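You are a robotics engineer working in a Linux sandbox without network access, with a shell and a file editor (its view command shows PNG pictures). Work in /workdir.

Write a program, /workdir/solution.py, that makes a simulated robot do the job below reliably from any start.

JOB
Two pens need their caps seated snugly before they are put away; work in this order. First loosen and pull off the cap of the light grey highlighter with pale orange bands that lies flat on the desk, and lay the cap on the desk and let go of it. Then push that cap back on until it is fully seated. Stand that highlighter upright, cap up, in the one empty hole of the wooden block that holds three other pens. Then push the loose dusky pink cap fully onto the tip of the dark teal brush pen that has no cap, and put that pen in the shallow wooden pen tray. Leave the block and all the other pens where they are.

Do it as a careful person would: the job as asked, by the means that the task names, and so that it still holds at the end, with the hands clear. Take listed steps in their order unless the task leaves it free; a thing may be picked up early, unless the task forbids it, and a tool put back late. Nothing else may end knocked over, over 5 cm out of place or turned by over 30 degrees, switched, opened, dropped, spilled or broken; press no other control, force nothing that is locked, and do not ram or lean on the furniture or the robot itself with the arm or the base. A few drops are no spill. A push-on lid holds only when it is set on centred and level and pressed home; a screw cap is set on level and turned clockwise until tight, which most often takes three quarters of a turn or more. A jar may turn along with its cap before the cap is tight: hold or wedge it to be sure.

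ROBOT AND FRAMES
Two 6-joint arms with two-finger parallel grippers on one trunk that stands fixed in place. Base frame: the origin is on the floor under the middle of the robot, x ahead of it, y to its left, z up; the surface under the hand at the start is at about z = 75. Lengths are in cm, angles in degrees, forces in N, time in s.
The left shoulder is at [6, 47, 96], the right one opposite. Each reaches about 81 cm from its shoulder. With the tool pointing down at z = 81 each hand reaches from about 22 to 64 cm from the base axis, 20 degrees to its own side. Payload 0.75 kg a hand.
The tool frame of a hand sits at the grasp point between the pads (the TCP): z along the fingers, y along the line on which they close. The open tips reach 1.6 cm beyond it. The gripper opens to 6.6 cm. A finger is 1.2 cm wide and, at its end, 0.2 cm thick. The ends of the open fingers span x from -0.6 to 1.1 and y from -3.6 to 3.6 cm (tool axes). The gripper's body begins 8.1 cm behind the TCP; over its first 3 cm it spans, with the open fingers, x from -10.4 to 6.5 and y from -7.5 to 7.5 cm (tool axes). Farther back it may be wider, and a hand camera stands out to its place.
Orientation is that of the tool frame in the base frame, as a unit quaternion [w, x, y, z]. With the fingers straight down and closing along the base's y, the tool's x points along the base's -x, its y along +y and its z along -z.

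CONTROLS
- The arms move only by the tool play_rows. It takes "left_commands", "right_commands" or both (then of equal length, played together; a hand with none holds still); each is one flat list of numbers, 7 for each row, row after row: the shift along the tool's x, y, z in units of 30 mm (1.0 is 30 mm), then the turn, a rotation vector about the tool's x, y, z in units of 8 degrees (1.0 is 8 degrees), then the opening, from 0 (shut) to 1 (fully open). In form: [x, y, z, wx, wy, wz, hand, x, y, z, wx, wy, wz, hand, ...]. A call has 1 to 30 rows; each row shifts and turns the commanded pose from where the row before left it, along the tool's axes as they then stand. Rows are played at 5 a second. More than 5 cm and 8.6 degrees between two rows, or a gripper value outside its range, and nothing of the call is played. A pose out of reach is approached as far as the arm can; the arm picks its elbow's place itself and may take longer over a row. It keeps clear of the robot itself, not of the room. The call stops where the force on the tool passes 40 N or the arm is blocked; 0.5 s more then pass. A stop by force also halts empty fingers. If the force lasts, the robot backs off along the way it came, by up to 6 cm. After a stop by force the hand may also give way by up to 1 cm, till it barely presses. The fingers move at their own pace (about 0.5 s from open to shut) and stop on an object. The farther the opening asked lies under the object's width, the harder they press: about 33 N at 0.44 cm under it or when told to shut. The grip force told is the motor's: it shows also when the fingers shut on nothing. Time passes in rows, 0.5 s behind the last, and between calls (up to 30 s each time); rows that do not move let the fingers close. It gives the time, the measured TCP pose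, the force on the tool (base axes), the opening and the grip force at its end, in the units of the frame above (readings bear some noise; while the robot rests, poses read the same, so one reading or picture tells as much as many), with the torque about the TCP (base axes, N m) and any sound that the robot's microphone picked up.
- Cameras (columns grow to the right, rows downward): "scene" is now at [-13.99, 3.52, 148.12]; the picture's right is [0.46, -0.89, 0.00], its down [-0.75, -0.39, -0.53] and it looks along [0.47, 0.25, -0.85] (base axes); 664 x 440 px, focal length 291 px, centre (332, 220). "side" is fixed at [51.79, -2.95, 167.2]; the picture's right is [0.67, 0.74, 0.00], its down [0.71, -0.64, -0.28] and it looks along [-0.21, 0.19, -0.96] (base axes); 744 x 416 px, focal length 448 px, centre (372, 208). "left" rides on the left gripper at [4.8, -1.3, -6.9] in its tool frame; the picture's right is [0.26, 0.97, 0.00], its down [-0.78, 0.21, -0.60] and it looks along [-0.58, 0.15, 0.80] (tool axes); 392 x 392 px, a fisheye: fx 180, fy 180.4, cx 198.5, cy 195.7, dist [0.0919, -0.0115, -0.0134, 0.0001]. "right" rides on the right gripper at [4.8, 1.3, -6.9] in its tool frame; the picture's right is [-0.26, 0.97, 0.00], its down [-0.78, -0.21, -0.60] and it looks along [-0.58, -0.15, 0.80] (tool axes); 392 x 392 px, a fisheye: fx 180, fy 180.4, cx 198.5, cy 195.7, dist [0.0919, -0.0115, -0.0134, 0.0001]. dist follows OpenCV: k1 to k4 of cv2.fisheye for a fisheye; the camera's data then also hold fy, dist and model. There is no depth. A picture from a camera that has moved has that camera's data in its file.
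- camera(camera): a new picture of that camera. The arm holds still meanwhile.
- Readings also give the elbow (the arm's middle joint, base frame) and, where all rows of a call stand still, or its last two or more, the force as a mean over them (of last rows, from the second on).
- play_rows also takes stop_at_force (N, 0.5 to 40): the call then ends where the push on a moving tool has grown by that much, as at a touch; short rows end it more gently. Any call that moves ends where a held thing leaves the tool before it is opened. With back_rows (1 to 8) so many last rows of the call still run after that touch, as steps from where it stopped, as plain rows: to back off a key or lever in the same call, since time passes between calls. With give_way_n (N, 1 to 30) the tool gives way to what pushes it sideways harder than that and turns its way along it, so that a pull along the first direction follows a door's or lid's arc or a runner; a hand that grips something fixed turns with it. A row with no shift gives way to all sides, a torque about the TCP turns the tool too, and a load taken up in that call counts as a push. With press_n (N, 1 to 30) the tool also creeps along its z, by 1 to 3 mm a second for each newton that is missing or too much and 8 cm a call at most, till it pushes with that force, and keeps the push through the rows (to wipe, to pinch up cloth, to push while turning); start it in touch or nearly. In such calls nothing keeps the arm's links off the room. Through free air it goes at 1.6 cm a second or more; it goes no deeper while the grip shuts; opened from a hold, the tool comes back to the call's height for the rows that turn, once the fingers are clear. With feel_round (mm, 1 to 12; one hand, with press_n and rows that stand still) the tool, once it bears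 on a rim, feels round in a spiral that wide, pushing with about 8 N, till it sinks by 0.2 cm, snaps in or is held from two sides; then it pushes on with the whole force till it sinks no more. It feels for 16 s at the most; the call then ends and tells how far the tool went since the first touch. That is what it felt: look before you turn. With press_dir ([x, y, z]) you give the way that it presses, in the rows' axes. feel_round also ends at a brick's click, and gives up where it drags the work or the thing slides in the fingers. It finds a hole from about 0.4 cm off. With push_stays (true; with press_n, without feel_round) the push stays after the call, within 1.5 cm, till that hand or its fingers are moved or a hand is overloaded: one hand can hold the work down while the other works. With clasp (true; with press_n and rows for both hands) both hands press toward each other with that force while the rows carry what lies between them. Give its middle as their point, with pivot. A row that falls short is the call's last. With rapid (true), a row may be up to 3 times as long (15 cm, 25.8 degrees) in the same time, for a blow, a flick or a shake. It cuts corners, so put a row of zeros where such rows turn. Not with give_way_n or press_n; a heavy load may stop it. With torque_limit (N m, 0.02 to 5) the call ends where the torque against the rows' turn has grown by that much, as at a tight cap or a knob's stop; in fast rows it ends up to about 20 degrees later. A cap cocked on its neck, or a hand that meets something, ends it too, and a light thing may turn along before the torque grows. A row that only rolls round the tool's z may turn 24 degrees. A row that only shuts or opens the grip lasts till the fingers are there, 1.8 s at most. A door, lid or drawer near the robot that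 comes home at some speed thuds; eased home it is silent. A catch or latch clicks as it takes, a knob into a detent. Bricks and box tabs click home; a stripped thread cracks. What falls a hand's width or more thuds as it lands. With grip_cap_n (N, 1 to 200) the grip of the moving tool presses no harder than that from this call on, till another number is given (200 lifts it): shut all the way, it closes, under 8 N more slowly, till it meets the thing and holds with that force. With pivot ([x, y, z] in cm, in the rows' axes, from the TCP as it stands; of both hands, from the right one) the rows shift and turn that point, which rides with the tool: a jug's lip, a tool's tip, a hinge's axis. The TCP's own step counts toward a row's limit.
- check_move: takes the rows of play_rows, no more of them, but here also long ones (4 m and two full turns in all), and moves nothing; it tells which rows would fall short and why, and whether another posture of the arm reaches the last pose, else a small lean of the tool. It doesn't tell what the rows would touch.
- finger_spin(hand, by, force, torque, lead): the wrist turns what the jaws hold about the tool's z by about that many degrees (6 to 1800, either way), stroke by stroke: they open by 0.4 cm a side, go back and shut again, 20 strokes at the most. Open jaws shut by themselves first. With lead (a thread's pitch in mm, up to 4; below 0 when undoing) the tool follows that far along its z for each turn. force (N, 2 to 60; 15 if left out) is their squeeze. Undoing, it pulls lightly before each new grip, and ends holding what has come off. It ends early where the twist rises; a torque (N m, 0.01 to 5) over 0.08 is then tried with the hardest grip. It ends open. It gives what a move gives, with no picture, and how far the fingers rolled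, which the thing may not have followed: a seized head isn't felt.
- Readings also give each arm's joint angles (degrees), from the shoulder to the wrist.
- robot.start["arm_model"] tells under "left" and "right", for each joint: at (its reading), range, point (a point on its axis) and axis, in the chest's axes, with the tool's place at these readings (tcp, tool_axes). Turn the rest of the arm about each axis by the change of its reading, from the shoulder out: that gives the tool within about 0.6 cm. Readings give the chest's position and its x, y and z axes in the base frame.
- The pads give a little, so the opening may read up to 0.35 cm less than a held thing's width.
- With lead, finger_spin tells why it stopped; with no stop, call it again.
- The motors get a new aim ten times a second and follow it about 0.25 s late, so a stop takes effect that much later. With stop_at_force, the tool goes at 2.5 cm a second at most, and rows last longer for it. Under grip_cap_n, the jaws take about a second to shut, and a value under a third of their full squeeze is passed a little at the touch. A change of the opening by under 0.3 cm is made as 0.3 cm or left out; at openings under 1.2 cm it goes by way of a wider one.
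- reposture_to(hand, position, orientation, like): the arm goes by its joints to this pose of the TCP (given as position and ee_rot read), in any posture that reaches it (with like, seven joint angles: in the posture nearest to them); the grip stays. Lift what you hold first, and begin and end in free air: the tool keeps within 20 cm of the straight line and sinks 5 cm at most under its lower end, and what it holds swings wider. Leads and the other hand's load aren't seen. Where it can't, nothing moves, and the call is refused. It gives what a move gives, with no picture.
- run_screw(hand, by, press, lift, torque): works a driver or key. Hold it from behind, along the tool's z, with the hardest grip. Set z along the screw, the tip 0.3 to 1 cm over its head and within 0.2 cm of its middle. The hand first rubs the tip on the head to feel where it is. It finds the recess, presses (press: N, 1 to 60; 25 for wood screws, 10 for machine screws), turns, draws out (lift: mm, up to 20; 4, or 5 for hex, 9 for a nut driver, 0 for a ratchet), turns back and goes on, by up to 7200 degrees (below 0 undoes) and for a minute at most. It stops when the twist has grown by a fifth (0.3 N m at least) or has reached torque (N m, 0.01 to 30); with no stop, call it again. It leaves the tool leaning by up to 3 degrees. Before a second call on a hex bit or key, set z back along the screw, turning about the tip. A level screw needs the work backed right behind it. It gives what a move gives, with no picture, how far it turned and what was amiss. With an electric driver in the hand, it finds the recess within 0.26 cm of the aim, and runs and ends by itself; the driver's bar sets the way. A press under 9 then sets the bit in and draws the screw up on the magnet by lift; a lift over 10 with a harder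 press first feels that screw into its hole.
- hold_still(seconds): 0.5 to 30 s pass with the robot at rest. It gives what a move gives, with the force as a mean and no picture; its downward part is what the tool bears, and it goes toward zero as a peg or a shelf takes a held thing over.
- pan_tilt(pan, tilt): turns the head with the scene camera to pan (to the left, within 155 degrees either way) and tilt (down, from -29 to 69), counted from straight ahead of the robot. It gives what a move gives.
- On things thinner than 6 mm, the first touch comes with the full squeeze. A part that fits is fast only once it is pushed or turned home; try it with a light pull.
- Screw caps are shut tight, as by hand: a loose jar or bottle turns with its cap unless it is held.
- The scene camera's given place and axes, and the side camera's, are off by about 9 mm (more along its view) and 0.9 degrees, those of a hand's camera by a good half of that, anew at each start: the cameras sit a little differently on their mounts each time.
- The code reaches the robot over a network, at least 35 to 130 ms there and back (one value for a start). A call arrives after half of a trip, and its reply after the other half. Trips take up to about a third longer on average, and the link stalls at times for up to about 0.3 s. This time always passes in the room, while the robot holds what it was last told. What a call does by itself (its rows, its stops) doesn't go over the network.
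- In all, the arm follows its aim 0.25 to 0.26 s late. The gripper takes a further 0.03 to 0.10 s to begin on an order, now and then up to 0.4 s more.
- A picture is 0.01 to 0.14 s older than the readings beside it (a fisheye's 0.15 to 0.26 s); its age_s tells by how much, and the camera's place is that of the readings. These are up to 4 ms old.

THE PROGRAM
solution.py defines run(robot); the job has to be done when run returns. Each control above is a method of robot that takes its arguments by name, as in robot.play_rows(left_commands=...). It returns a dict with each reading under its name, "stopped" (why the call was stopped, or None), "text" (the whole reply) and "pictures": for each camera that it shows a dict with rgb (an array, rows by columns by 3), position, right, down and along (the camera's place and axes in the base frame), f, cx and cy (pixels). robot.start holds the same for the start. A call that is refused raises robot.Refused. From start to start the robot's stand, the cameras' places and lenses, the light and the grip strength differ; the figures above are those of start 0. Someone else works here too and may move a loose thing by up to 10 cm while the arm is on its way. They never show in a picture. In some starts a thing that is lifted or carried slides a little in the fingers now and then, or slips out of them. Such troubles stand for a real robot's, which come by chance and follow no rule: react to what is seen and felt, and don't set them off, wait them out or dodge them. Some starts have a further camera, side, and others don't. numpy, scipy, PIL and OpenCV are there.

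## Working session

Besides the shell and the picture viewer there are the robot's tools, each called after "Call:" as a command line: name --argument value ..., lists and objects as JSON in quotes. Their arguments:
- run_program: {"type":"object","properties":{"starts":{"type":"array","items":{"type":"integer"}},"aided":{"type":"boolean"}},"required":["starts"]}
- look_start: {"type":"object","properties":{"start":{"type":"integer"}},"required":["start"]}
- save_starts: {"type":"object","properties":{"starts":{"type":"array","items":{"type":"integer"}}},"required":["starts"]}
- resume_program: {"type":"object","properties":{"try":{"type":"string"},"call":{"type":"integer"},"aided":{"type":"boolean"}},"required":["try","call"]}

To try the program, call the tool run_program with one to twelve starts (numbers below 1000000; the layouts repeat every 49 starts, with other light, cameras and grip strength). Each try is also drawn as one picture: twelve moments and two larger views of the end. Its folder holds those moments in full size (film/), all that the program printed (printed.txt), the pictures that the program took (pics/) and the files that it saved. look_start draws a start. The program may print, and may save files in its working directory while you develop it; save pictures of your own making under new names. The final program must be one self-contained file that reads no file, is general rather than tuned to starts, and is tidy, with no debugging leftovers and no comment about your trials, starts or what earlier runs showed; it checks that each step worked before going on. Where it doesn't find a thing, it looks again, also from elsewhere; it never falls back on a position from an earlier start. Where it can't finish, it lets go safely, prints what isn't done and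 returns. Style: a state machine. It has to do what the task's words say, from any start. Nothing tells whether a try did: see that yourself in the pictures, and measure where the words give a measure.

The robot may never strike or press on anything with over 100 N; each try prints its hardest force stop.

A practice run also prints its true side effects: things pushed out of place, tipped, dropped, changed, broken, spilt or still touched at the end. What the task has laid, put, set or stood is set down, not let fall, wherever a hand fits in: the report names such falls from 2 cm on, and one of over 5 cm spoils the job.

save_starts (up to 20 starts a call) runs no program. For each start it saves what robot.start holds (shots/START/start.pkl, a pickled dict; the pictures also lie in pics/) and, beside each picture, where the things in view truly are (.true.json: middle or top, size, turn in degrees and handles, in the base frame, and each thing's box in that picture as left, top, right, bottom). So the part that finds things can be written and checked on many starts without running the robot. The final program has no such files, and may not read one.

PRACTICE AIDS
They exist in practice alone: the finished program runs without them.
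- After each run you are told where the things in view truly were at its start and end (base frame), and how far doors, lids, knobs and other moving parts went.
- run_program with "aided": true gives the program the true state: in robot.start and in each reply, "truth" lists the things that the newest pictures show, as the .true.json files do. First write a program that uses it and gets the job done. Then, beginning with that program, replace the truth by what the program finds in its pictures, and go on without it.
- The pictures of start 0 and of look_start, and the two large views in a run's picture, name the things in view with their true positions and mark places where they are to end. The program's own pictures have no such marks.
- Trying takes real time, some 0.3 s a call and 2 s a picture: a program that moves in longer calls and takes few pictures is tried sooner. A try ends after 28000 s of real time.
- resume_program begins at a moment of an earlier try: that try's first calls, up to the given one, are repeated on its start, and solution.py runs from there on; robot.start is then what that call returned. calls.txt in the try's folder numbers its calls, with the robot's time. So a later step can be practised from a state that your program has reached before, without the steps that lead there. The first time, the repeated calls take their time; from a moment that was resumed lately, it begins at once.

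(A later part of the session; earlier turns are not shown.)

```bash
cd /workdir/dev; cat p_see.py p_shape.py p_find.py
```

```text
# ---------------------------------------------------------------- seeing

def colour_features(rgb):
    """Logarithmic redness, blueness and brightness: their differences do not depend on the light."""
    r, g, b = np.moveaxis(np.log(np.asarray(rgb, np.float32) + 14), -1, 0)
    return np.stack([1.3 * (r - g), b - g, 0.13 * (r + g + b)], axis=-1)


def likeness(seen, expected):
    """From 0 to 1: whether a step in colour is of the expected kind and about as strong, or stronger."""
    size = (expected ** 2).sum(-1)
    along = (seen * expected).sum(-1) / size
    aside = (seen ** 2).sum(-1) - along ** 2 * size
    strength = np.clip(along, 0, 1)
    return np.maximum(1.15 * strength * (2 - strength) - 0.15, 0) * np.exp(-aside / (0.02 + 0.3 * size * strength))


class Body:
    """A pose that is to be estimated, in its parent's frame, and how far it may be off (cm and degrees)."""

    def __init__(self, pose, slack=(0,) * 6, parent=None):
        self.prior, self.pose, self.parent = pose, pose, parent
        self.slack = np.maximum(np.r_[slack[:3], rad(slack[3:])], 1e-4)

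    def place(self):
        return self.parent.place() * self.pose if self.parent else self.pose

    def line(self):
        return [self] + (self.parent.line() if self.parent else [])

    def offset(self):
        change = self.prior.inverse() * self.pose
        return np.r_[change.p, rotation_vector(change.R)]


class View:
    """One picture, with its lens and the body of its camera."""

    def __init__(self, picture, camera):
        self.camera, self.rgb = camera, picture["rgb"].astype(np.float32)
        self.focal = np.array([picture["f"], picture.get("fy", picture["f"])], np.float32)
        self.centre = np.array([picture["cx"], picture["cy"]], np.float32) - 0.5
        self.fisheye = picture.get("dist") if picture.get("model") == "fisheye" else None
        self.features = colour_features(cv2.GaussianBlur(self.rgb, (0, 0), 0.6))
        rows, columns = self.rgb.shape[:2]
        self.clear = np.zeros((rows, columns), np.float32)
        self.clear[2:-2, 2:-2] = 1
        if self.fisheye is not None:
            self.clear *= np.hypot(*(np.mgrid[:rows, :columns] - self.centre[::-1, None, None])) < 0.53 * rows

    def project(self, points):
        """Pixels of points in the camera's frame."""
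        flat, ahead = points[..., :2], points[..., 2:]
        if self.fisheye is None:
            return flat / np.maximum(ahead, 1e-3) * self.focal + self.centre
        off = np.sqrt((flat ** 2).sum(-1, keepdims=True)) + 1e-6
        angle = np.arctan2(off, ahead)
        square = np.minimum(angle * angle, 1.7)
        k1, k2, k3, k4 = self.fisheye
        bent = angle * (1 + square * (k1 + square * (k2 + square * (k3 + square * k4))))
        return flat * (bent / off) * self.focal + self.centre

    def pixels(self, points):
        return self.project(self.camera.place().local(points))

    @staticmethod
    def sample(image, pixels):
        """Values of an image at pixels that come as an array of three axes."""
        return cv2.remap(image, pixels.astype(np.float32), None, cv2.INTER_LINEAR)

    def hide(self, points):
        """Leaves out what lies behind the hull of some points."""
        hull = cv2.convexHull(np.round(np.clip(self.pixels(points), -2000, 2000)).astype(np.int32))
        cv2.fillConvexPoly(self.clear, hull, 0)

    def trace(self, shape, places, turns):
        """A shape's edge points at many poses: in its own frame, as pixels, their outward normals, probe depths."""
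        camera = self.camera.place()
        places, turns = camera.local(places).astype(np.float32), (camera.R.T @ turns).astype(np.float32)
        own, tangents = shape.edges(-np.einsum("ki,kij->kj", places, turns))
        points = own @ turns.transpose(0, 2, 1) + places[:, None]
        pixels = self.project(points)
        along = self.project(points + 0.05 * tangents @ turns.transpose(0, 2, 1)) - pixels
        along /= np.hypot(along[..., :1], along[..., 1:]) + 1e-6
        depths = shape.depth * self.focal[0] / np.linalg.norm(points, axis=-1)
        return own, pixels, along[..., ::-1] * np.float32([1, -1]), np.maximum(depths, 1.2 * shape.depth / 0.25)

    def agreement(self, shape, places, turns):
        """For many poses, how well each edge point shows, and whether it is in sight."""
        _, pixels, normals, depths = self.trace(shape, places, turns)
        inner, outer = pixels - normals * depths[..., None], pixels + normals * np.maximum(depths, 1.8)[..., None]
        clear = self.sample(self.clear, inner) * self.sample(self.clear, outer)
        step = self.sample(self.features, inner) - self.sample(self.features, outer)
        return likeness(step, shape.contrast) * clear, clear

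    def score(self, shape, places, turns):
        """For many poses, the share of a shape's outline that shows."""
        scores = []
        for k in range(0, len(places), 1000):
            good, clear = self.agreement(shape, places[k:k + 1000], turns[k:k + 1000])
            scores.append(good @ shape.weight / (0.75 * clear @ shape.weight + 0.25 * shape.weight.sum()))
        return np.concatenate(scores)

    def rate(self, shape, pose):
        return float(self.score(shape, pose.p[None], pose.R[None])[0])

    def climb(self, shape, pose, slack, pull=0.012, seeds=2000):
        """The best match of a shape about a pose that may be off by some slack (cm and degrees): score, pose."""
        chance, slack = np.random.default_rng(0), Body(pose, slack).slack
        pivot = pose.point(shape.centre)

        def placed(offsets):
            turns = pose.R @ Rotation.from_rotvec(offsets[:, 3:]).as_matrix()
            return pivot + offsets[:, :3] @ pose.R.T - turns @ shape.centre, turns

        def rated(offsets):
            return self.score(shape, *placed(offsets)) - pull * ((offsets / slack) ** 2).sum(1)

        best = np.vstack([np.zeros(6), chance.normal(size=(seeds, 6)) * slack])
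        best = best[np.argsort(-rated(best))[:seeds // 80 + 4]]
        stride = np.minimum(slack, [1.5, 0.4, 0.6, 0.05, 0.08, 0.08])
        for size in np.geomspace(1.0, 0.08, 12):
            shape_of = (len(best), 14, 6)
            tried = best[:, None] + chance.normal(size=shape_of) * chance.uniform(size=shape_of) * stride * size
            tried[:, 0] = best
            scores = rated(tried.reshape(-1, 6)).reshape(len(best), -1)
            best, scores = tried[np.arange(len(best)), scores.argmax(1)], scores.max(1)
        places, turns = placed(best[[scores.argmax()]])
        return self.rate(shape, Pose(places[0], turns[0])), Pose(places[0], turns[0])


class Sight:
    """A shape, as it shows in a view."""

    def __init__(self, view, shape, body):
        self.view, self.shape, self.body = view, shape, body
        self.targets = self.normals = self.weights = None

    def outline(self, pose):
        own, *rest = (part[0] for part in self.view.trace(self.shape, pose.p[None], pose.R[None]))
        return pose.point(own), *rest

    def score(self):
        return self.view.rate(self.shape, self.body.place())

    def seek(self, slack):
        """Searches the picture about where the shape is thought to be."""
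        score, pose = self.view.climb(self.shape, self.body.place(), slack)
        self.measure(pose, 2.5)
        return score

    def measure(self, pose, reach):
        """Finds the shape's edges within so many pixels of where they would be at a pose."""
        view, (_, pixels, normals, depths) = self.view, self.outline(pose)
        offsets = np.arange(-reach, reach + 0.1, 0.5)
        line = pixels + normals * offsets[:, None, None]
        span = normals * np.clip(depths, 1.2, 2.5)[:, None]
        step = view.sample(view.features, line - span) - view.sample(view.features, line + span)
        clear = view.sample(view.clear, line - span) * view.sample(view.clear, line + span)
        good = likeness(step, self.shape.contrast) * clear
        best = np.argmax(good * np.exp(-0.5 * (offsets[:, None] / reach) ** 2), axis=0)
        fine = offsets[best, None] + np.arange(-2.0, 2.1, 0.5)
        profile = view.sample(view.rgb, pixels[:, None] + normals[:, None] * fine[..., None])
        fall = (np.diff(profile, axis=1) * (profile[:, -1:] - profile[:, :1])).sum(-1)
        fall = np.maximum(fall - 0.3 * fall.max(axis=1, keepdims=True), 0) + 1e-6
        found = (fall * (fine[:, 1:] - 0.25)).sum(1) / fall.sum(1)
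        self.targets, self.normals = pixels + normals * found[:, None], normals
        self.weights = good[best, np.arange(len(best))] ** 2 * self.shape.weight

    def linearised(self, bodies):
        """How far the outline misses its edges, and how that changes as the bodies move."""
        points, pixels = self.outline(self.body.place())[:2]
        nudged = self.view.pixels(points + 0.01 * np.eye(3)[:, None]) - self.view.pixels(points)
        slope = (nudged * self.normals).sum(-1).T / 0.01
        rows = np.zeros((len(points), len(bodies), 6))
        for sign, line in ((1, self.body.line()), (-1, self.view.camera.line())):
            for link in line:
                place = link.place()
                rows[:, bodies.index(link)] += sign * np.hstack(
                    [slope @ place.R, np.cross(points - place.p, slope) @ place.R])
        return rows.reshape(len(points), -1), ((self.targets - pixels) * self.normals).sum(1), self.weights


def fit(sights):
    """Moves the bodies until the outlines lie on the edges that were found for them."""
    bodies = list(dict.fromkeys(body for sight in sights for body in sight.body.line() + sight.view.camera.line()))
    stiffness = np.concatenate([body.slack for body in bodies]) ** -2.0
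    for scales in ((50, 20, 6, 3, 2, 1.5), (2, 1), (1.5, 0.8), (1, 0.7)):
        for scale in scales:
            J, errors, weights = (np.concatenate(part) for part in zip(*(sight.linearised(bodies) for sight in sights)))
            weights = weights / (1 + (errors / scale) ** 2) ** 2
            offsets = np.concatenate([body.offset() for body in bodies])
            step = np.linalg.solve(J.T @ (J * weights[:, None]) + np.diag(stiffness),
                                   J.T @ (weights * errors) - stiffness * offsets)
            for body, change in zip(bodies, step.reshape(-1, 6)):
                body.pose = body.pose * Pose(change[:3], rotation(change[3:]))
        for sight in sights:
            sight.measure(sight.body.place(), 2.0)


# ---------------------------------------------------------------- what the things look like

# Colours, as steps in colour_features from that of the desk.
WOOD, PALE, HOLLOW, BLACK = (0, 0, 0), (-0.03, 0.1, 0.06), (0.05, -0.05, -0.25), (-0.25, 0.3, -0.4)
GREY, ORANGE, SLATE, STEEL = (-0.3, 0.4, 0.1), (0.03, 0.13, 0.08), (-0.32, 0.36, -0.11), (-0.3, 0.32, 0.1)
TEAL, PINK, NIB, DARK = (-0.58, 0.43, -0.17), (0.14, 0.25, -0.1), (0.03, 0.13, -0.2), (-0.2, 0.3, -0.25)


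class Outline:
    """Straight edges (start, end, step in colour, probe depth); seen from outside, they run clockwise."""

    def __init__(self, edges, spacing):
        rows = []
        for start, end, contrast, depth in edges:
            start, end = np.array(start, float), np.array(end, float)
            count = max(round(norm(end - start) / (spacing * depth)), 2)
            rows += [(start + (end - start) * (k + 0.5) / count, unit(end - start), contrast, depth)
                     for k in range(count)]
        self.points, self.tangents, self.contrast, self.depth = (np.array(part, np.float32) for part in zip(*rows))
        self.weight, self.centre = np.ones(len(rows), np.float32), self.points.mean(axis=0)

    def edges(self, eyes):
        size = (len(eyes), *self.points.shape)
        return np.broadcast_to(self.points, size), np.broadcast_to(self.tangents, size)


def rectangle(middle, half, contrast, depth):
    corners = np.array([(1, 1, 0), (1, -1, 0), (-1, -1, 0), (-1, 1, 0)]) * [*half, 0] + middle
    return [(corners[k - 1], corners[k], contrast, depth) for k in range(4)]


class Group:
    """Several shapes as one: (shape, pose, weight)."""

    def __init__(self, parts):
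        self.parts, self.centre = parts, parts[0][0].centre
        self.contrast = np.concatenate([shape.contrast for shape, _, _ in parts])
        self.depth = np.concatenate([shape.depth for shape, _, _ in parts])
        self.weight = np.concatenate([shape.weight * weight for shape, _, weight in parts])

    def edges(self, eyes):
        found = [(pose, *shape.edges(pose.local(eyes))) for shape, pose, _ in self.parts]
        return (np.hstack([pose.point(points) for pose, points, _ in found]).astype(np.float32),
                np.hstack([tangents @ pose.R.T for pose, _, tangents in found]).astype(np.float32))


class Rod:
    """A round thing along x, made of pieces (from x, to x, radius there, radius here, colour).

    A pen has its origin at its shoulder and a cap at its mouth, so that both have one pose when the cap is seated.
    """

    def __init__(self, pieces, back_end=True, front_end=True):
        self.pieces, self.back, self.front = pieces, pieces[0][0], pieces[-1][1]
        self.centre, self.radius = EX * (self.back + self.front) / 2, max(piece[2] for piece in pieces)
        rows = []  # x, radius, angle from the eye, slope, facing (0 a side, 1 a ring, 2 an end), contrast, depth, weight
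        for k, (start, end, first, last, colour) in enumerate(pieces):
            count = max(round((end - start) / (0.35 if end > -4 else 0.6)), 1)
            for share in (np.arange(count) + 0.5) / count:
                radius = first + share * (last - first)
                rows += [(start + share * (end - start), radius, side * 90, (last - first) / (end - start), 0,
                          colour, min(0.6 * radius, 0.25), 1.0) for side in (1, -1)]
            beyond = pieces[k + 1][4] if k + 1 < len(pieces) else WOOD if front_end else colour
            depth = min(0.25, 0.45 * min(piece[1] - piece[0] for piece in pieces[k:k + 2]))
            rows += [(end, last, turn, 0, 2 if beyond is WOOD else 1, np.subtract(colour, beyond), depth, 2.0)
                     for turn in (-25, 25)]
        rows += [(self.back, pieces[0][2], turn, 0, -2, pieces[0][4], 0.25, 2.0) for turn in (-25, 25) if back_end]
        self.x, self.r, turn, self.slope, self.facing, self.contrast, self.depth, self.weight = (
            np.array(part, np.float32) for part in zip(*(row for row in rows if norm(row[5]) > 0.2)))
        self.turn = rad(turn)

    def edges(self, eyes):
        ring = self.facing != 0
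        far = np.hypot(eyes[:, 1], eyes[:, 2])[:, None]
        end_on = (np.abs(self.facing) == 2) & ((eyes[:, :1] - self.x) * self.facing > 0)
        turn = np.where(ring, self.turn + np.pi * end_on, self.turn * (1 - np.minimum(self.r / far, 0.5) / 1.57))
        turn = (turn + np.arctan2(eyes[:, 2], eyes[:, 1])[:, None]).astype(np.float32)
        cos, sin, zero = np.cos(turn), np.sin(turn), np.zeros_like(turn)
        around = np.stack([zero, -sin, cos], -1) * (np.sign(self.facing) * (1 - 2 * end_on))[..., None]
        lengthwise = np.stack([zero + 1, self.slope * cos, self.slope * sin], -1) * -np.sign(self.turn)[:, None]
        return (np.stack([self.x + zero, self.r * cos, self.r * sin], -1),
                np.where(ring[:, None], around, lengthwise).astype(np.float32))


FINGER_EDGE = np.array([(1.46, 1.56, -1.5), (0.83, 0.26, 1.6), (0.83, 0, 1.6), (-0.13, 0, 1.6), (-1.98, 0.51, -3.5)])
FINGER_HULL = np.vstack([FINGER_EDGE, [(1.46, 0.31, -1.5), (1.9, 0.7, -4.5), (2.0, 3.6, -3.2), (-3.5, 1.0, -8),
                                       (-3.5, 4.0, -8)]])


def fingertips(width):
    """The silhouette of both fingertips in the tool's frame."""
    edges = []
    for sign in (1, -1):
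        corners = (FINGER_EDGE + [0, width / 2, 0]) * [1, sign, 1]
        edges += [(*corners[first:first + 2][::-sign], BLACK, 0.12) for first in (0, 2, 3)]
    return Outline(edges, 2.5)


MARKER_BARREL = [(-10.0, -9.4, 0.48, 0.54, GREY), (-9.4, -2.75, 0.54, 0.55, GREY), (-2.75, -2.13, 0.55, 0.55, ORANGE),
                 (-2.13, -1.81, 0.55, 0.55, GREY), (-1.81, -1.19, 0.55, 0.55, ORANGE), (-1.19, -0.87, 0.55, 0.55, GREY),
                 (-0.87, -0.25, 0.55, 0.55, ORANGE), (-0.25, 0.0, 0.55, 0.55, GREY)]
MARKER_TIP = [(0.0, 0.9, 0.44, 0.42, GREY), (0.9, 1.75, 0.42, 0.27, GREY), (1.75, 2.35, 0.18, 0.18, ORANGE)]
MARKER_CAP = [(0.0, 2.75, 0.55, 0.55, SLATE), (2.75, 3.13, 0.55, 0.55, STEEL), (3.13, 3.6, 0.55, 0.53, SLATE)]
BRUSH_BARREL = [(-14.05, -8.0, 0.38, 0.5, TEAL), (-8.0, 0.0, 0.5, 0.5, TEAL)]
BRUSH_TIP = [(0.0, 1.3, 0.42, 0.42, TEAL), (1.3, 2.7, 0.42, 0.22, TEAL), (2.7, 3.85, 0.2, 0.05, NIB)]
BRUSH_CAP = [(0.0, 1.6, 0.64, 0.64, TEAL), (1.6, 4.8, 0.64, 0.64, PINK)]

BLOCK_HALF, HOLE_DEPTH, PENS_ABOVE = np.array([5.6, 2.3, 2.9]), 5.4, 8.2
HOLES = np.array([-3.9, -1.3, 1.3, 3.9])
TRAY_HALF, TRAY_FLOOR, TRAY_RIM = np.array([9.9, 12.0]), 0.5, 1.6


def block_shape(empty):
    """The block's top with one hole empty, and pens in the others. Its origin is the middle of the top."""
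    pen = Rod([(0.4, PENS_ABOVE, 0.52, 0.55, DARK)])
    hole = Outline(rectangle(EX * empty, (0.7, 0.7), HOLLOW, 0.15), 1.5)
    return Group([(Outline(rectangle(np.zeros(3), BLOCK_HALF[:2], PALE, 0.25), 2.5), HERE, 1.0), (hole, HERE, 1.5)]
                 + [(pen, Pose(EX * x, turning(EX, UP)), 0.4) for x in HOLES if x != empty])


TRAY_SHAPE = Outline(rectangle(np.zeros(3), TRAY_HALF + 0.5, PALE, 0.15)
                     + rectangle(np.zeros(3), TRAY_HALF, np.negative(PALE), 0.15), 8.0)


# ---------------------------------------------------------------- the things and where they are

Grasp = namedtuple("Grasp", "places facing")  # where along a thing it may be pinched, and which end the camera sees


class Cap:
    """A loose thing. It lies at a pose on the desk, or has a hold in a hand."""

    def __init__(self, name, pieces, colour, grasp):
        self.name, self.pieces, self.colour, self.grasp = name, pieces, colour, grasp
        self.forms = {False: (Rod(pieces), Rod(pieces))}  # by "capped": the whole shape, and the part that tells it
        self.capped, self.pose, self.hold, self.mistaken = False, None, None, []

    @property
    def shape(self):
        return self.forms[self.capped][0]

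    def balls(self, pose):
        along = np.linspace(self.shape.back, self.shape.front, 9)
        return np.c_[pose.point(np.outer(along, EX)), np.full(9, self.shape.radius)]


class Pen(Cap):
    def __init__(self, name, barrel, tip, cap, colour, grasp):
        super().__init__(name, barrel, colour, grasp)
        self.cap, self.tip, self.tip_length = cap, tip, tip[-1][1]
        self.forms = {capped: (Rod(barrel + front), Rod([p for p in barrel if p[0] > -3] + front, back_end=False))
                      for capped, front in ((False, tip), (True, cap.pieces))}

    def showing(self, gap):
        """What shows of the pen while the cap's mouth is so far from its shoulder."""
        if gap > self.tip_length:
            return self.forms[False][0]
        return Rod(self.pieces + [piece for piece in self.tip if piece[1] < gap + 0.3], front_end=False)


class Holder:
    """The block or the tray."""

    def __init__(self, name, shape):
        self.name, self.shape, self.pose = name, shape, None


CELL = 1 / 3
DESK_CELLS = np.moveaxis(np.mgrid[18:70:CELL, -45:60:CELL], 0, -1)


class TopView:
    """The desk as from straight above, at some height over it, with colours as steps from that of the wood."""

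    def __init__(self, view, above):
        self.places = np.dstack([DESK_CELLS, np.full(DESK_CELLS.shape[:2], DESK + above)])
        pixels = view.pixels(self.places)
        features, self.clear = view.sample(view.features, pixels), view.sample(view.clear, pixels) > 0.9
        seen = features[self.clear]
        usual = np.median(seen[seen[:, 1] <= np.median(seen[:, 1])], axis=0)
        wooden = self.clear & (np.linalg.norm(features - usual, axis=-1) < 0.3)
        share = ndimage.gaussian_filter(wooden * 1.0, 4 / CELL)[..., None]
        wood = ndimage.gaussian_filter(features * wooden[..., None], (4 / CELL, 4 / CELL, 0))
        self.steps = features - (wood + 0.02 * usual) / (share + 0.02)

    def streaks(self, colour):
        """The cells that show a narrow thing of a colour."""
        strength = self.steps @ unit(colour)
        ridge = ndimage.gaussian_filter(strength, 0.7) - ndimage.gaussian_filter(strength, 2.5)
        return self.clear & (likeness(self.steps, np.array(colour)) > 0.3) & (ridge > 0.1 * norm(colour))

    def bare(self):
        return self.clear & (np.linalg.norm(ndimage.gaussian_filter(self.steps, (1, 1, 0)), axis=-1) < 0.22)


def search(view, shape, anchor, places, count):
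    """The best level poses of a shape that put its anchor point near one of the places: (score, pose)."""
    if not len(places):
        return []
    turns = np.array([rotation(UP * angle) for angle in rad(np.arange(0, 360, 6.0))])
    origins, turns = (places[:, None] - turns @ anchor).reshape(-1, 3), np.tile(turns, (len(places), 1, 1))
    scores, middles, found = view.score(shape, origins, turns), origins + turns @ shape.centre, []
    for _ in range(count):
        k = scores.argmax()
        found.append(view.climb(shape, Pose(origins[k], turns[k]), (0.8, 0.4, 0, 0, 0, 4), pull=0.003, seeds=200))
        scores[(np.linalg.norm(middles - middles[k], axis=1) < 3) & (turns[:, :, 0] @ turns[k, :, 0] > 0.9)] = -1
    return found


def best_of(matches):
    return max(matches, key=lambda match: match[0], default=(-np.inf, None))


def inside(points, pose, half):
    """Whether points lie over a rectangle."""
    return (np.abs(pose.local(points)[..., :2]) < half[:2]).all(-1)


class Desk:
    """What is known about the desk."""

    def __init__(self):
        marker_cap = Cap("highlighter's cap", MARKER_CAP, SLATE, Grasp((2.1,), -1))
        brush_cap = Cap("pink cap", BRUSH_CAP, PINK, Grasp((2.8,), -1))
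        self.marker = Pen("highlighter", MARKER_BARREL, MARKER_TIP, marker_cap, GREY, Grasp((-3.5, -4.2, -5.0), 1))
        self.brush = Pen("brush pen", BRUSH_BARREL, BRUSH_TIP, brush_cap, TEAL, Grasp((-2.2, -1.6, -3.2), 1))
        self.marker.capped = True
        self.block, self.tray, self.hole = Holder("block", None), Holder("tray", TRAY_SHAPE), None
        self.bare = None

    def things(self):
        return [self.marker, self.marker.cap, self.brush, self.brush.cap]

    def boxes(self):
        """The holders as obstacles: {name: (pose, half size)}."""
        block, pens = self.block.pose, HOLES[HOLES != self.hole]
        return {"block": (block.shifted(-BLOCK_HALF[2] * UP), BLOCK_HALF),
                "pens": (slid(block, (pens[0] + pens[-1]) / 2).shifted(UP * PENS_ABOVE / 2),
                         np.array([(pens[-1] - pens[0]) / 2 + 0.7, 0.9, PENS_ABOVE / 2])),
                "tray": (self.tray.pose.shifted(-UP * TRAY_RIM / 2), np.r_[TRAY_HALF + 0.5, TRAY_RIM / 2])}

    def find_block(self, view):
        top = TopView(view, 2 * BLOCK_HALF[2] + 4)
        places, matches = top.places[top.streaks(DARK)][::2], []
        for _, pose in search(view, block_shape(HOLES[0]), np.array([HOLES[-1], 0, 4]), places, 5):
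            for hole, shift in product(HOLES, (0, -2.6)):
                matches.append((*view.climb(block_shape(hole), slid(pose, shift), (0.4, 0.5, 0, 0, 0, 6), 0.003, 200),
                                hole))
        score, *found = best_of(matches)
        if score > 0.35:
            self.block.pose, self.hole = found
            self.block.shape = block_shape(self.hole)
        return score > 0.35

    def find_tray(self, view):
        top = TopView(view, TRAY_RIM)
        pens = top.places.reshape(-1, 3)[ndimage.gaussian_filter(top.streaks(TEAL) * 1.0, 4 / CELL).argmax()]
        places = top.places[::2, ::2].reshape(-1, 3)
        score, pose = best_of(search(view, TRAY_SHAPE, np.zeros(3), places[np.linalg.norm(places - pens, axis=1) < 9], 8))
        if score > 0.33:
            self.tray.pose = pose
        return score > 0.33

    def find(self, thing, view, near=None):
        """Looks for a thing on the open desk, and puts down where it most likely lies."""
        shape = thing.shape
        top = TopView(view, shape.radius)
        places = top.places[top.streaks(thing.colour)]
        places = places[~inside(places, self.tray.pose, TRAY_HALF + 0.5) & ~inside(places, self.block.pose, BLOCK_HALF)]
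        if near is not None:
            places = places[np.linalg.norm(places - near, axis=1) < 14]
        score, pose = best_of(
            (score - 0.2 * sum(norm(pose.point(shape.centre) - place) < 3.5 for place in thing.mistaken), pose)
            for score, pose in search(view, shape, shape.centre, places[::1 + len(places) // 1000], 8))
        if score > 0.4:
            thing.pose = pose
        return score > 0.4

    def clearance(self, holders=True):
        """A function that tells how far points on the desk are from everything else."""
        free, places = self.bare.copy(), np.dstack([DESK_CELLS, np.full(DESK_CELLS.shape[:2], DESK)])
        if holders:
            free &= ~inside(places, self.tray.pose, TRAY_HALF + 0.5) & ~inside(places, self.block.pose, BLOCK_HALF + 3)
        for thing in self.things():
            for ball in thing.balls(thing.pose) if thing.pose else []:
                free &= np.linalg.norm(places - ball[:3], axis=-1) > 1.5
        distance = ndimage.distance_transform_edt(np.pad(free, 1))[1:-1, 1:-1] * CELL
        return lambda points: ndimage.map_coordinates(distance, (points[:, :2] - DESK_CELLS[0, 0]).T / CELL, order=1)
```

```bash
cd /workdir/dev; cat p_work.py p_cap.py
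```

```text
# ---------------------------------------------------------------- looking with the hands

HAND_SLACK, HOLD_SLACK = (0.8, 0.8, 0.8, 3, 3, 3), (0.4, 0.08, 0.15, 0, 4, 1.2)
FAR, NEAR, IN_HAND = (1.8, 1.8, 1.2, 0, 4, 5), (0.7, 0.6, 0.6, 0, 3, 3), (0.9, 0.08, 0.2, 0, 5, 1.2)


class Look:
    """Pictures from hand cameras, and the hands and their loads as bodies that the pictures place."""

    def __init__(self, rig, *arms):
        self.hands = {arm: Body(arm.hand, HAND_SLACK) for arm in arms}
        self.views, self.loads, self.sights = {}, {}, []
        for arm in arms:
            picture = rig.robot.camera(camera=arm.side)["pictures"][arm.side]
            self.views[arm] = View(picture, Body(arm.mount, parent=self.hands[arm]))
            for sign in (1, -1):
                self.views[arm].hide(arm.hand.point((FINGER_HULL + EY * arm.width / 2) * [1, sign, 1]))
            if arm.load:
                pinched = arm.load.hold.local(PINCH)[0]
                grip = Body(slid(arm.load.hold, pinched), HOLD_SLACK, self.hands[arm])
                self.loads[arm] = Body(slid(HERE, -pinched), parent=grip)

    def see(self, arm, shape, body, slack, least=0.0, name=None):
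        """Finds a shape in one hand's picture and fits all bodies anew, if it shows so well. A named one must."""
        sight = Sight(self.views[arm], shape, body)
        if sight.seek(slack) < least:
            if name:
                raise Trouble(f"the {name} does not show where it should be")
            return False
        self.sights.append(sight)
        fit(self.sights)
        return True

    def see_load(self, arm, shape=None):
        return self.see(arm, shape or arm.load.shape, self.loads[arm], IN_HAND, 0.25, arm.load.name)

    def keep(self):
        """Takes over what the pictures have shown of the hands and their holds."""
        for arm, hand in self.hands.items():
            arm.bias = arm.pose.inverse() * hand.pose
            if arm.load:
                arm.load.hold = upright(hand.pose.inverse() * self.loads[arm].place(), -UP)


def calibrate(arm, sightings):
    """Finds how a hand's camera sits on its mount from the fingertips in its pictures: (picture, opening)."""
    slack = (0.5, 0.5, 0.5, 0.3, 0.3, 0.3)
    tool = Body(HERE, slack)
    sights = [Sight(View(picture, Body(arm.mount)), fingertips(width), tool) for picture, width in sightings]
    max(sights, key=lambda sight: sight.seek(slack))
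    fit(sights)
    arm.mount = tool.pose.inverse() * arm.mount


# ---------------------------------------------------------------- picking up and laying down

def hold_for(place, facing, lean):
    """The pose of a rod in a hand that pinches it at a place along it."""
    axes = grasp_frame(facing * EX, -UP, lean)
    return Pose(place * EX - axes @ PINCH, axes).inverse()


def centred(hold, depth=None):
    """A hold as the shut fingers leave it: midway between them, and maybe at a depth beyond PINCH."""
    pinched = hold.local(PINCH)[0]
    axis = unit(hold.R[:, 0] * [1, 0, 1])
    middle = hold.point(pinched * EX) * [1, 0, 1]
    pose = upright(Pose(middle, np.column_stack([axis, EY, np.cross(axis, EY)])), -UP)
    return slid(pose if depth is None else Pose(PINCH - depth * pose.R[:, 2], pose.R), -pinched)


Pick = namedtuple("Pick", "ease arm hold roll")


class Hands:
    """Picks things up from the desk and lays them down."""

    def __init__(self, rig, desk):
        self.rig, self.desk = rig, desk

    def ease(self, arm, goal, width=None):
        """How well an arm can take a pose: the degrees left to its limits, less where it comes near something."""
        q = arm.chain.posture(goal)
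        if q is None:
            return -90.0
        return min(arm.chain.margin(q), 20.0) - 15 * max(0.0, 1.5 - self.rig.room(arm.balls(q, width), "tray"))

    def plan_pick(self, arm, pose, grasp, leans=(28, 20, 10)):
        """The easiest way to pinch a rod that lies at a pose."""
        best = Pick(-np.inf, arm, None, 0)
        for (rank, place), lean, roll in product(enumerate(grasp.places), leans, (0, 10, -10, 18, -18)):
            cost = 2.0 * rank + 0.25 * (28 - lean) + 0.35 * abs(roll)
            if 20 - cost > best.ease:
                hold, rod = hold_for(place, grasp.facing, lean), rolled(upright(pose, UP), roll)
                ease = min(self.ease(arm, rod.shifted(above * rod.R[:, 2]) * hold.inverse(), width)
                           for above, width in ((0, 2.4), (8, 5.5)))
                worth = min(ease, 8) + 0.2 * ease + 8 - cost
                if ease > 1 and worth > best.ease:
                    best = Pick(worth, arm, hold, roll)
        return best

    def recognise(self, arm, thing):
        """From above a thing: checks that it is the right one, which way round it lies and whether it is capped."""
        for again in (False, True):
            look = Look(self.rig, arm) if not again else look
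            view, matches = look.views[arm], []
            for capped, turned in product(thing.forms, (False, True)):
                shape, mark = thing.forms[capped]
                guess = thing.pose.turned(rotation(UP * np.pi * turned), thing.pose.point(thing.shape.centre))
                score, pose = view.climb(shape, guess, FAR)
                score = (score + view.rate(mark, pose)) / 2 - 0.03 * turned - 0.05 * (capped != thing.capped)
                matches.append((score, capped, guess if norm(pose.p - guess.p) < 9 else pose, pose))
            score, capped, guess, pose = best_of(matches)
            if score > 0.55:
                break
            thing.mistaken.append(thing.pose.point(thing.shape.centre))
            if again or not self.desk.find(thing, view, thing.mistaken[-1]):
                raise Trouble(f"the {thing.name} does not lie where it was seen")
        thing.capped, thing.pose, thing.mistaken = capped, guess, []
        body = Body(guess, (1.0, 1.0, 0.03, 0, 0.5, 4))
        look.sights = [Sight(view, thing.shape, body)]
        look.sights[0].measure(pose, 2.5)
        fit(look.sights)
        look.keep()
        thing.pose = body.pose

    def over(self, thing, pick, above):
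        rod = rolled(upright(thing.pose, UP), pick.roll)
        return rod.shifted(above * rod.R[:, 2]) * pick.hold.inverse()

    def hover(self, thing, pick):
        """Goes over a thing and looks. Tells whether it is as it was thought to be."""
        arm, goal, capped = pick.arm, self.over(thing, pick, 8), thing.capped
        self.rig.grip(arm, 5.5)
        self.rig.travel(arm, goal)
        self.recognise(arm, thing)
        far, turn = goal.gap(self.over(thing, pick, 8))
        return far < 3 and turn < 12 and capped == thing.capped

    def pinch(self, thing, pick):
        """Comes down on a thing by sight, shuts the fingers with their tips on the desk and lifts it."""
        rig, arm = self.rig, pick.arm
        for above, width in ((3.5, 4.5), (1.3, 2.8)):
            rig.grip(arm, width)
            rig.move({arm: self.over(thing, pick, above)}, 0.25, 2)
            look, body = Look(rig, arm), Body(thing.pose, (0.3, 0.3, 0.03, 0, 0.5, 2))
            look.see(arm, thing.shape, body, NEAR, 0.45, thing.name)
            look.keep()
            thing.pose = body.pose
        rig.move({arm: self.over(thing, pick, 1.0)}, 0.15, 2)
        rig.move({arm: self.over(thing, pick, -0.1)}, free=False)
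        rig.play({arm: [arm.rest(arm.q, -8 * UP)] * 2})
        rig.grip(arm, 0)
        thing.hold, thing.pose = centred(arm.hand.inverse() * thing.pose, 0.1), None
        if not 0.6 < arm.width < 1.7:
            raise Trouble(f"the fingers missed the {thing.name}")
        arm.load = thing
        rig.move({arm: arm.hand.shifted(4.5 * UP)}, free=False)
        look = Look(rig, arm)
        look.see_load(arm)
        look.keep()

    def bring_in_reach(self, arm, thing, grasp, leans=(28, 20, 10)):
        """Where an arm cannot pinch a thing as it lies, any hand lays it elsewhere."""
        shape = thing.shape
        anywhere = shape.centre[0] + np.array([0, -0.25, 0.25]) * (shape.front - shape.back - 2)
        for _ in range(4):
            if self.plan_pick(arm, thing.pose, grasp, leans).hold:
                return
            pick = best_of(self.plan_pick(helper, thing.pose, Grasp(anywhere, facing))
                           for helper in self.rig.arms if not helper.load for facing in (1, -1))
            if not pick[-2]:
                break
            if self.hover(thing, pick):
                self.pinch(thing, pick)
                self.lay(pick.arm, (arm, grasp, leans))
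        raise Trouble(f"the {thing.name} is out of reach")

    def take(self, arm, thing, grasp=None, leans=(28, 20, 10)):
        grasp = grasp or thing.grasp
        for _ in range(4):
            if arm.load is thing:
                return
            self.bring_in_reach(arm, thing, grasp, leans)
            pick = self.plan_pick(arm, thing.pose, grasp, leans)
            if self.hover(thing, pick):
                self.pinch(thing, pick)
        if arm.load is not thing:
            raise Trouble(f"the {thing.name} is not as it was seen")

    def free_place(self, arm, then):
        """A pose on the open desk for an arm's load, from which (arm, grasp, leans) can take it again."""
        thing, other = arm.load, self.rig.other(arm)
        clearance, others, now = self.desk.clearance(), other.balls(other.q), (arm.hand * thing.hold).p
        options = []
        for x, y, turn in product(range(26, 50, 3), range(-30, 50, 3), range(0, 360, 30)):
            pose = slid(level((x, y, DESK + thing.shape.radius), turn), -thing.shape.centre[0])
            room = clearance(thing.balls(pose)).min()
            if room > 3:
                options.append((2 * min(room, 7) - 0.15 * norm(pose.p - now), pose))
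        best = (-np.inf, None)
        for worth, pose in sorted(options, key=lambda option: -option[0]):
            if worth + 20 < best[0] + 4:
                break
            goal = pose * thing.hold.inverse()
            ease = self.ease(arm, goal)
            if ease < 2 or worth + ease < best[0]:
                continue
            crowded = ball_gap(arm.balls(arm.chain.posture(goal)), others) < 3
            worth += min(ease, self.plan_pick(then[0], pose, *then[1:]).ease) - 4 * crowded
            best = best_of([best, (worth, pose)])
        if best[1] is None:
            raise Trouble(f"there is no place for the {thing.name}")
        return best[1]

    def lay(self, arm, then=None):
        """Lays an arm's load on the open desk."""
        thing = arm.load
        pose = self.free_place(arm, then or (arm, Grasp((thing.hold.local(PINCH)[0],), np.sign(thing.hold.R[0, 0]))))
        self.rig.travel(arm, pose.shifted(3.5 * UP) * thing.hold.inverse())
        self.set_down(arm, pose)
        self.recognise(arm, thing)

    def set_down(self, arm, pose):
        """Lowers an arm's load till it rests near a pose, lets go of it and rises."""
        thing = arm.load
        if not self.rig.touch_down(arm, pose * thing.hold.inverse(), 3.5):
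            raise Trouble(f"nothing bears the {thing.name}")
        lying = arm.hand * thing.hold
        arm.bias = arm.pose.inverse() * arm.hand.shifted(UP * (pose.p[2] - lying.point(thing.shape.centre)[2]))
        thing.pose, arm.load = Pose(np.r_[lying.p[:2], pose.p[2]], pose.R), None
        self.rig.grip(arm, arm.width + 1.2)
        self.rig.move({arm: arm.hand.shifted(3 * UP)}, free=False)
        self.rig.grip(arm, 5.5)
        self.rig.move({arm: arm.hand.shifted(3 * UP)})


# ---------------------------------------------------------------- pulling a cap off and pushing it on

class Capping:
    """One hand holds a pen and the other its cap, face to face over the desk."""

    def __init__(self, hands, pen, pen_arm):
        self.hands, self.rig, self.pen, self.cap = hands, hands.rig, pen, pen.cap
        self.pen_arm, self.cap_arm = pen_arm, hands.rig.other(pen_arm)

    def poses(self):
        return self.pen_arm.hand * self.pen.hold, self.cap_arm.hand * self.cap.hold

    def misfit(self):
        """The cap's mouth against the pen's shoulder: cm along the pen, cm aside, degrees of tilt."""
        pen, cap = self.poses()
        mouth = pen.local(cap.p)
        return mouth[0], norm(mouth[1:]), angle_between(pen.R[:, 0], cap.R[:, 0])

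    def plan(self):
        """Poses of pen and cap, joined, that both arms reach well and that their cameras see from two sides."""
        clearance, best = self.hands.desk.clearance(), (-np.inf, None, None)
        towards = 90 * self.cap_arm.outward[1]
        for x, y, turn in product((30, 36), (-14, -8, -2, 4, 10), (-20, 0, 20)):
            frame, options = level((x, y, DESK + 9), towards + turn), []
            for arm, thing in ((self.pen_arm, self.pen), (self.cap_arm, self.cap)):
                options.append([])
                for roll in range(-60, 61, 15):
                    pose = rolled(frame, roll)
                    q = arm.chain.posture(pose * thing.hold.inverse())
                    if arm.chain.margin(q) < 3:
                        continue
                    balls = arm.balls(q, 2.0, loaded=False)
                    if height(balls) > 3.5 and self.rig.room(balls) > 2.5:
                        backdrop = clearance(pose.point([[0, 0, -9 / pose.R[2, 2]]]))[0]
                        options[-1].append((min(arm.chain.margin(q), 22), min(backdrop, 5), roll, pose, balls))
            for pen, cap in product(*options):
                worth = (min(pen[0], cap[0]) + pen[1] + cap[1] + min(clearance(frame.p[None])[0], 8)
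                         - 0.15 * abs(abs(pen[2] - cap[2]) - 90))
                if 70 < abs(pen[2] - cap[2]) < 110 and worth > best[0] and ball_gap(pen[4], cap[4]) > 1.2:
                    best = (worth, pen[3], cap[3])
        if best[1] is None:
            raise Trouble("there is no room for both hands to work")
        return best[1:]

    def clasp(self):
        """The empty hand takes hold of the cap that is on the pen."""
        rig, arm, pen, cap = self.rig, self.cap_arm, self.pen, self.cap
        cap.hold = hold_for(cap.grasp.places[0], cap.grasp.facing, 28)
        pen_pose, cap_pose = self.plan()
        rig.travel(self.pen_arm, pen_pose * pen.hold.inverse())
        rig.grip(arm, 5.0)
        rig.travel(arm, cap_pose.shifted(7 * cap_pose.R[:, 2]) * cap.hold.inverse())
        for above, width, slack in ((3, 4.5, FAR), (1.2, 3.0, NEAR), (-0.15, 3.0, NEAR), (-0.15, 2.2, NEAR)):
            look = Look(rig, self.pen_arm, arm)
            look.see_load(self.pen_arm)
            look.see(arm, pen.shape, look.loads[self.pen_arm], slack, 0.35, pen.name)
            look.keep()
            seat = upright(self.poses()[0], cap_pose.R[:, 2])
            rig.grip(arm, width)
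            rig.move({arm: seat.shifted(above * seat.R[:, 2]) * cap.hold.inverse()}, 0.12, 2)
        rig.grip(arm, 0)
        if not 0.6 < arm.width < 1.7:
            raise Trouble(f"the fingers missed the {cap.name}")
        cap.hold = centred(arm.hand.inverse() * self.poses()[0])
        arm.load, pen.capped = cap, False

    def observe(self, slack=NEAR, close=True):
        """Both cameras look at both things."""
        pen_arm, cap_arm = self.pen_arm, self.cap_arm
        look, showing = Look(self.rig, pen_arm, cap_arm), self.pen.showing(self.misfit()[0])
        look.see_load(pen_arm, showing)
        look.see_load(cap_arm)
        look.see(cap_arm, showing, look.loads[pen_arm], slack, 0.25, self.pen.name)
        from_both_sides = close and look.see(pen_arm, self.cap.shape, look.loads[cap_arm], slack, 0.3)
        look.keep()
        return *self.misfit(), from_both_sides

    def align(self, gap, free=True):
        """Takes the cap onto the pen's axis, its mouth so far from the shoulder."""
        pen, cap = self.poses()
        goal = self.cap_arm.hand.turned(turning(cap.R[:, 0], pen.R[:, 0]), cap.p).shifted(pen.point(gap * EX) - cap.p)
        self.rig.move({self.cap_arm: goal}, 0.1, 2 if free else 1, free)

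    def draw_apart(self, stays):
        axis = self.poses()[0].R[:, 0]
        stays[self.cap_arm] = stays[self.cap_arm].shifted(axis * (self.pen.tip_length + 2.5))
        self.rig.move(stays, free=False)

    def pull_off(self):
        rig, axis = self.rig, self.poses()[0].R[:, 0]
        stays = {arm: arm.hand for arm in rig.arms}
        parted = rig.squeeze({self.pen_arm: -axis, self.cap_arm: axis}, np.arange(2, 21.0),
                             lambda: "pop" in rig.sounds or self.misfit()[0] > 1.2)
        if not parted:
            self.let_go()
            raise Trouble(f"the {self.cap.name} does not come off")
        self.draw_apart(stays)
        if self.observe(close=False)[0] < self.pen.tip_length:
            raise Trouble(f"the {self.cap.name} is not clear of the pen")

    def meet(self):
        """Brings pen and cap face to face."""
        pen_pose, cap_pose = self.plan()
        self.rig.travel(self.pen_arm, pen_pose * self.pen.hold.inverse())
        self.rig.travel(self.cap_arm, slid(cap_pose, self.pen.tip_length + 2.8) * self.cap.hold.inverse())
        self.observe(FAR, False)

    def thread(self):
        """Slides the cap over the tip by sight, going on only while they are in line."""
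        clear = self.pen.tip_length + 0.7
        wanted = clear
        for _ in range(16):
            self.align(wanted, free=wanted > self.pen.tip_length)
            gap, aside, tilt, from_both_sides = self.observe()
            if gap < 0.55 and aside < 0.25:
                return
            if aside > 0.35 or gap > wanted + 1.0:
                wanted = clear
            elif tilt < 2.5 and (aside < 0.12 and from_both_sides if wanted == clear else aside < 0.2):
                wanted = max(min(wanted, gap) - 1.2, 0.1)
        self.draw_apart({arm: arm.hand for arm in self.rig.arms})
        raise Trouble(f"the {self.cap.name} does not go over the tip")

    def press(self):
        """Pushes the cap home till it snaps."""
        rig = self.rig
        for _ in range(3):
            axis = self.poses()[0].R[:, 0]
            snapped = rig.squeeze({self.pen_arm: axis, self.cap_arm: -axis}, np.arange(2, 27.0, 2),
                                  lambda: "snap" in rig.sounds)
            rig.play({arm: [arm.rest(arm.q)] * 2 for arm in rig.arms})
            gap = self.observe()[0]
            if snapped and gap < 0.4:
                return self.let_go()
            self.align(0.3, free=False)
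        self.draw_apart({arm: arm.hand for arm in rig.arms})
        raise Trouble(f"the {self.cap.name} does not snap on")

    def let_go(self):
        """The cap stays on the pen, and its hand withdraws."""
        arm, away = self.cap_arm, self.poses()[1].R @ [0.4, 0, 1]
        arm.load, self.pen.capped = None, True
        self.rig.grip(arm, 3.5)
        self.rig.move({arm: arm.hand.shifted(6 * away)}, free=False)
```

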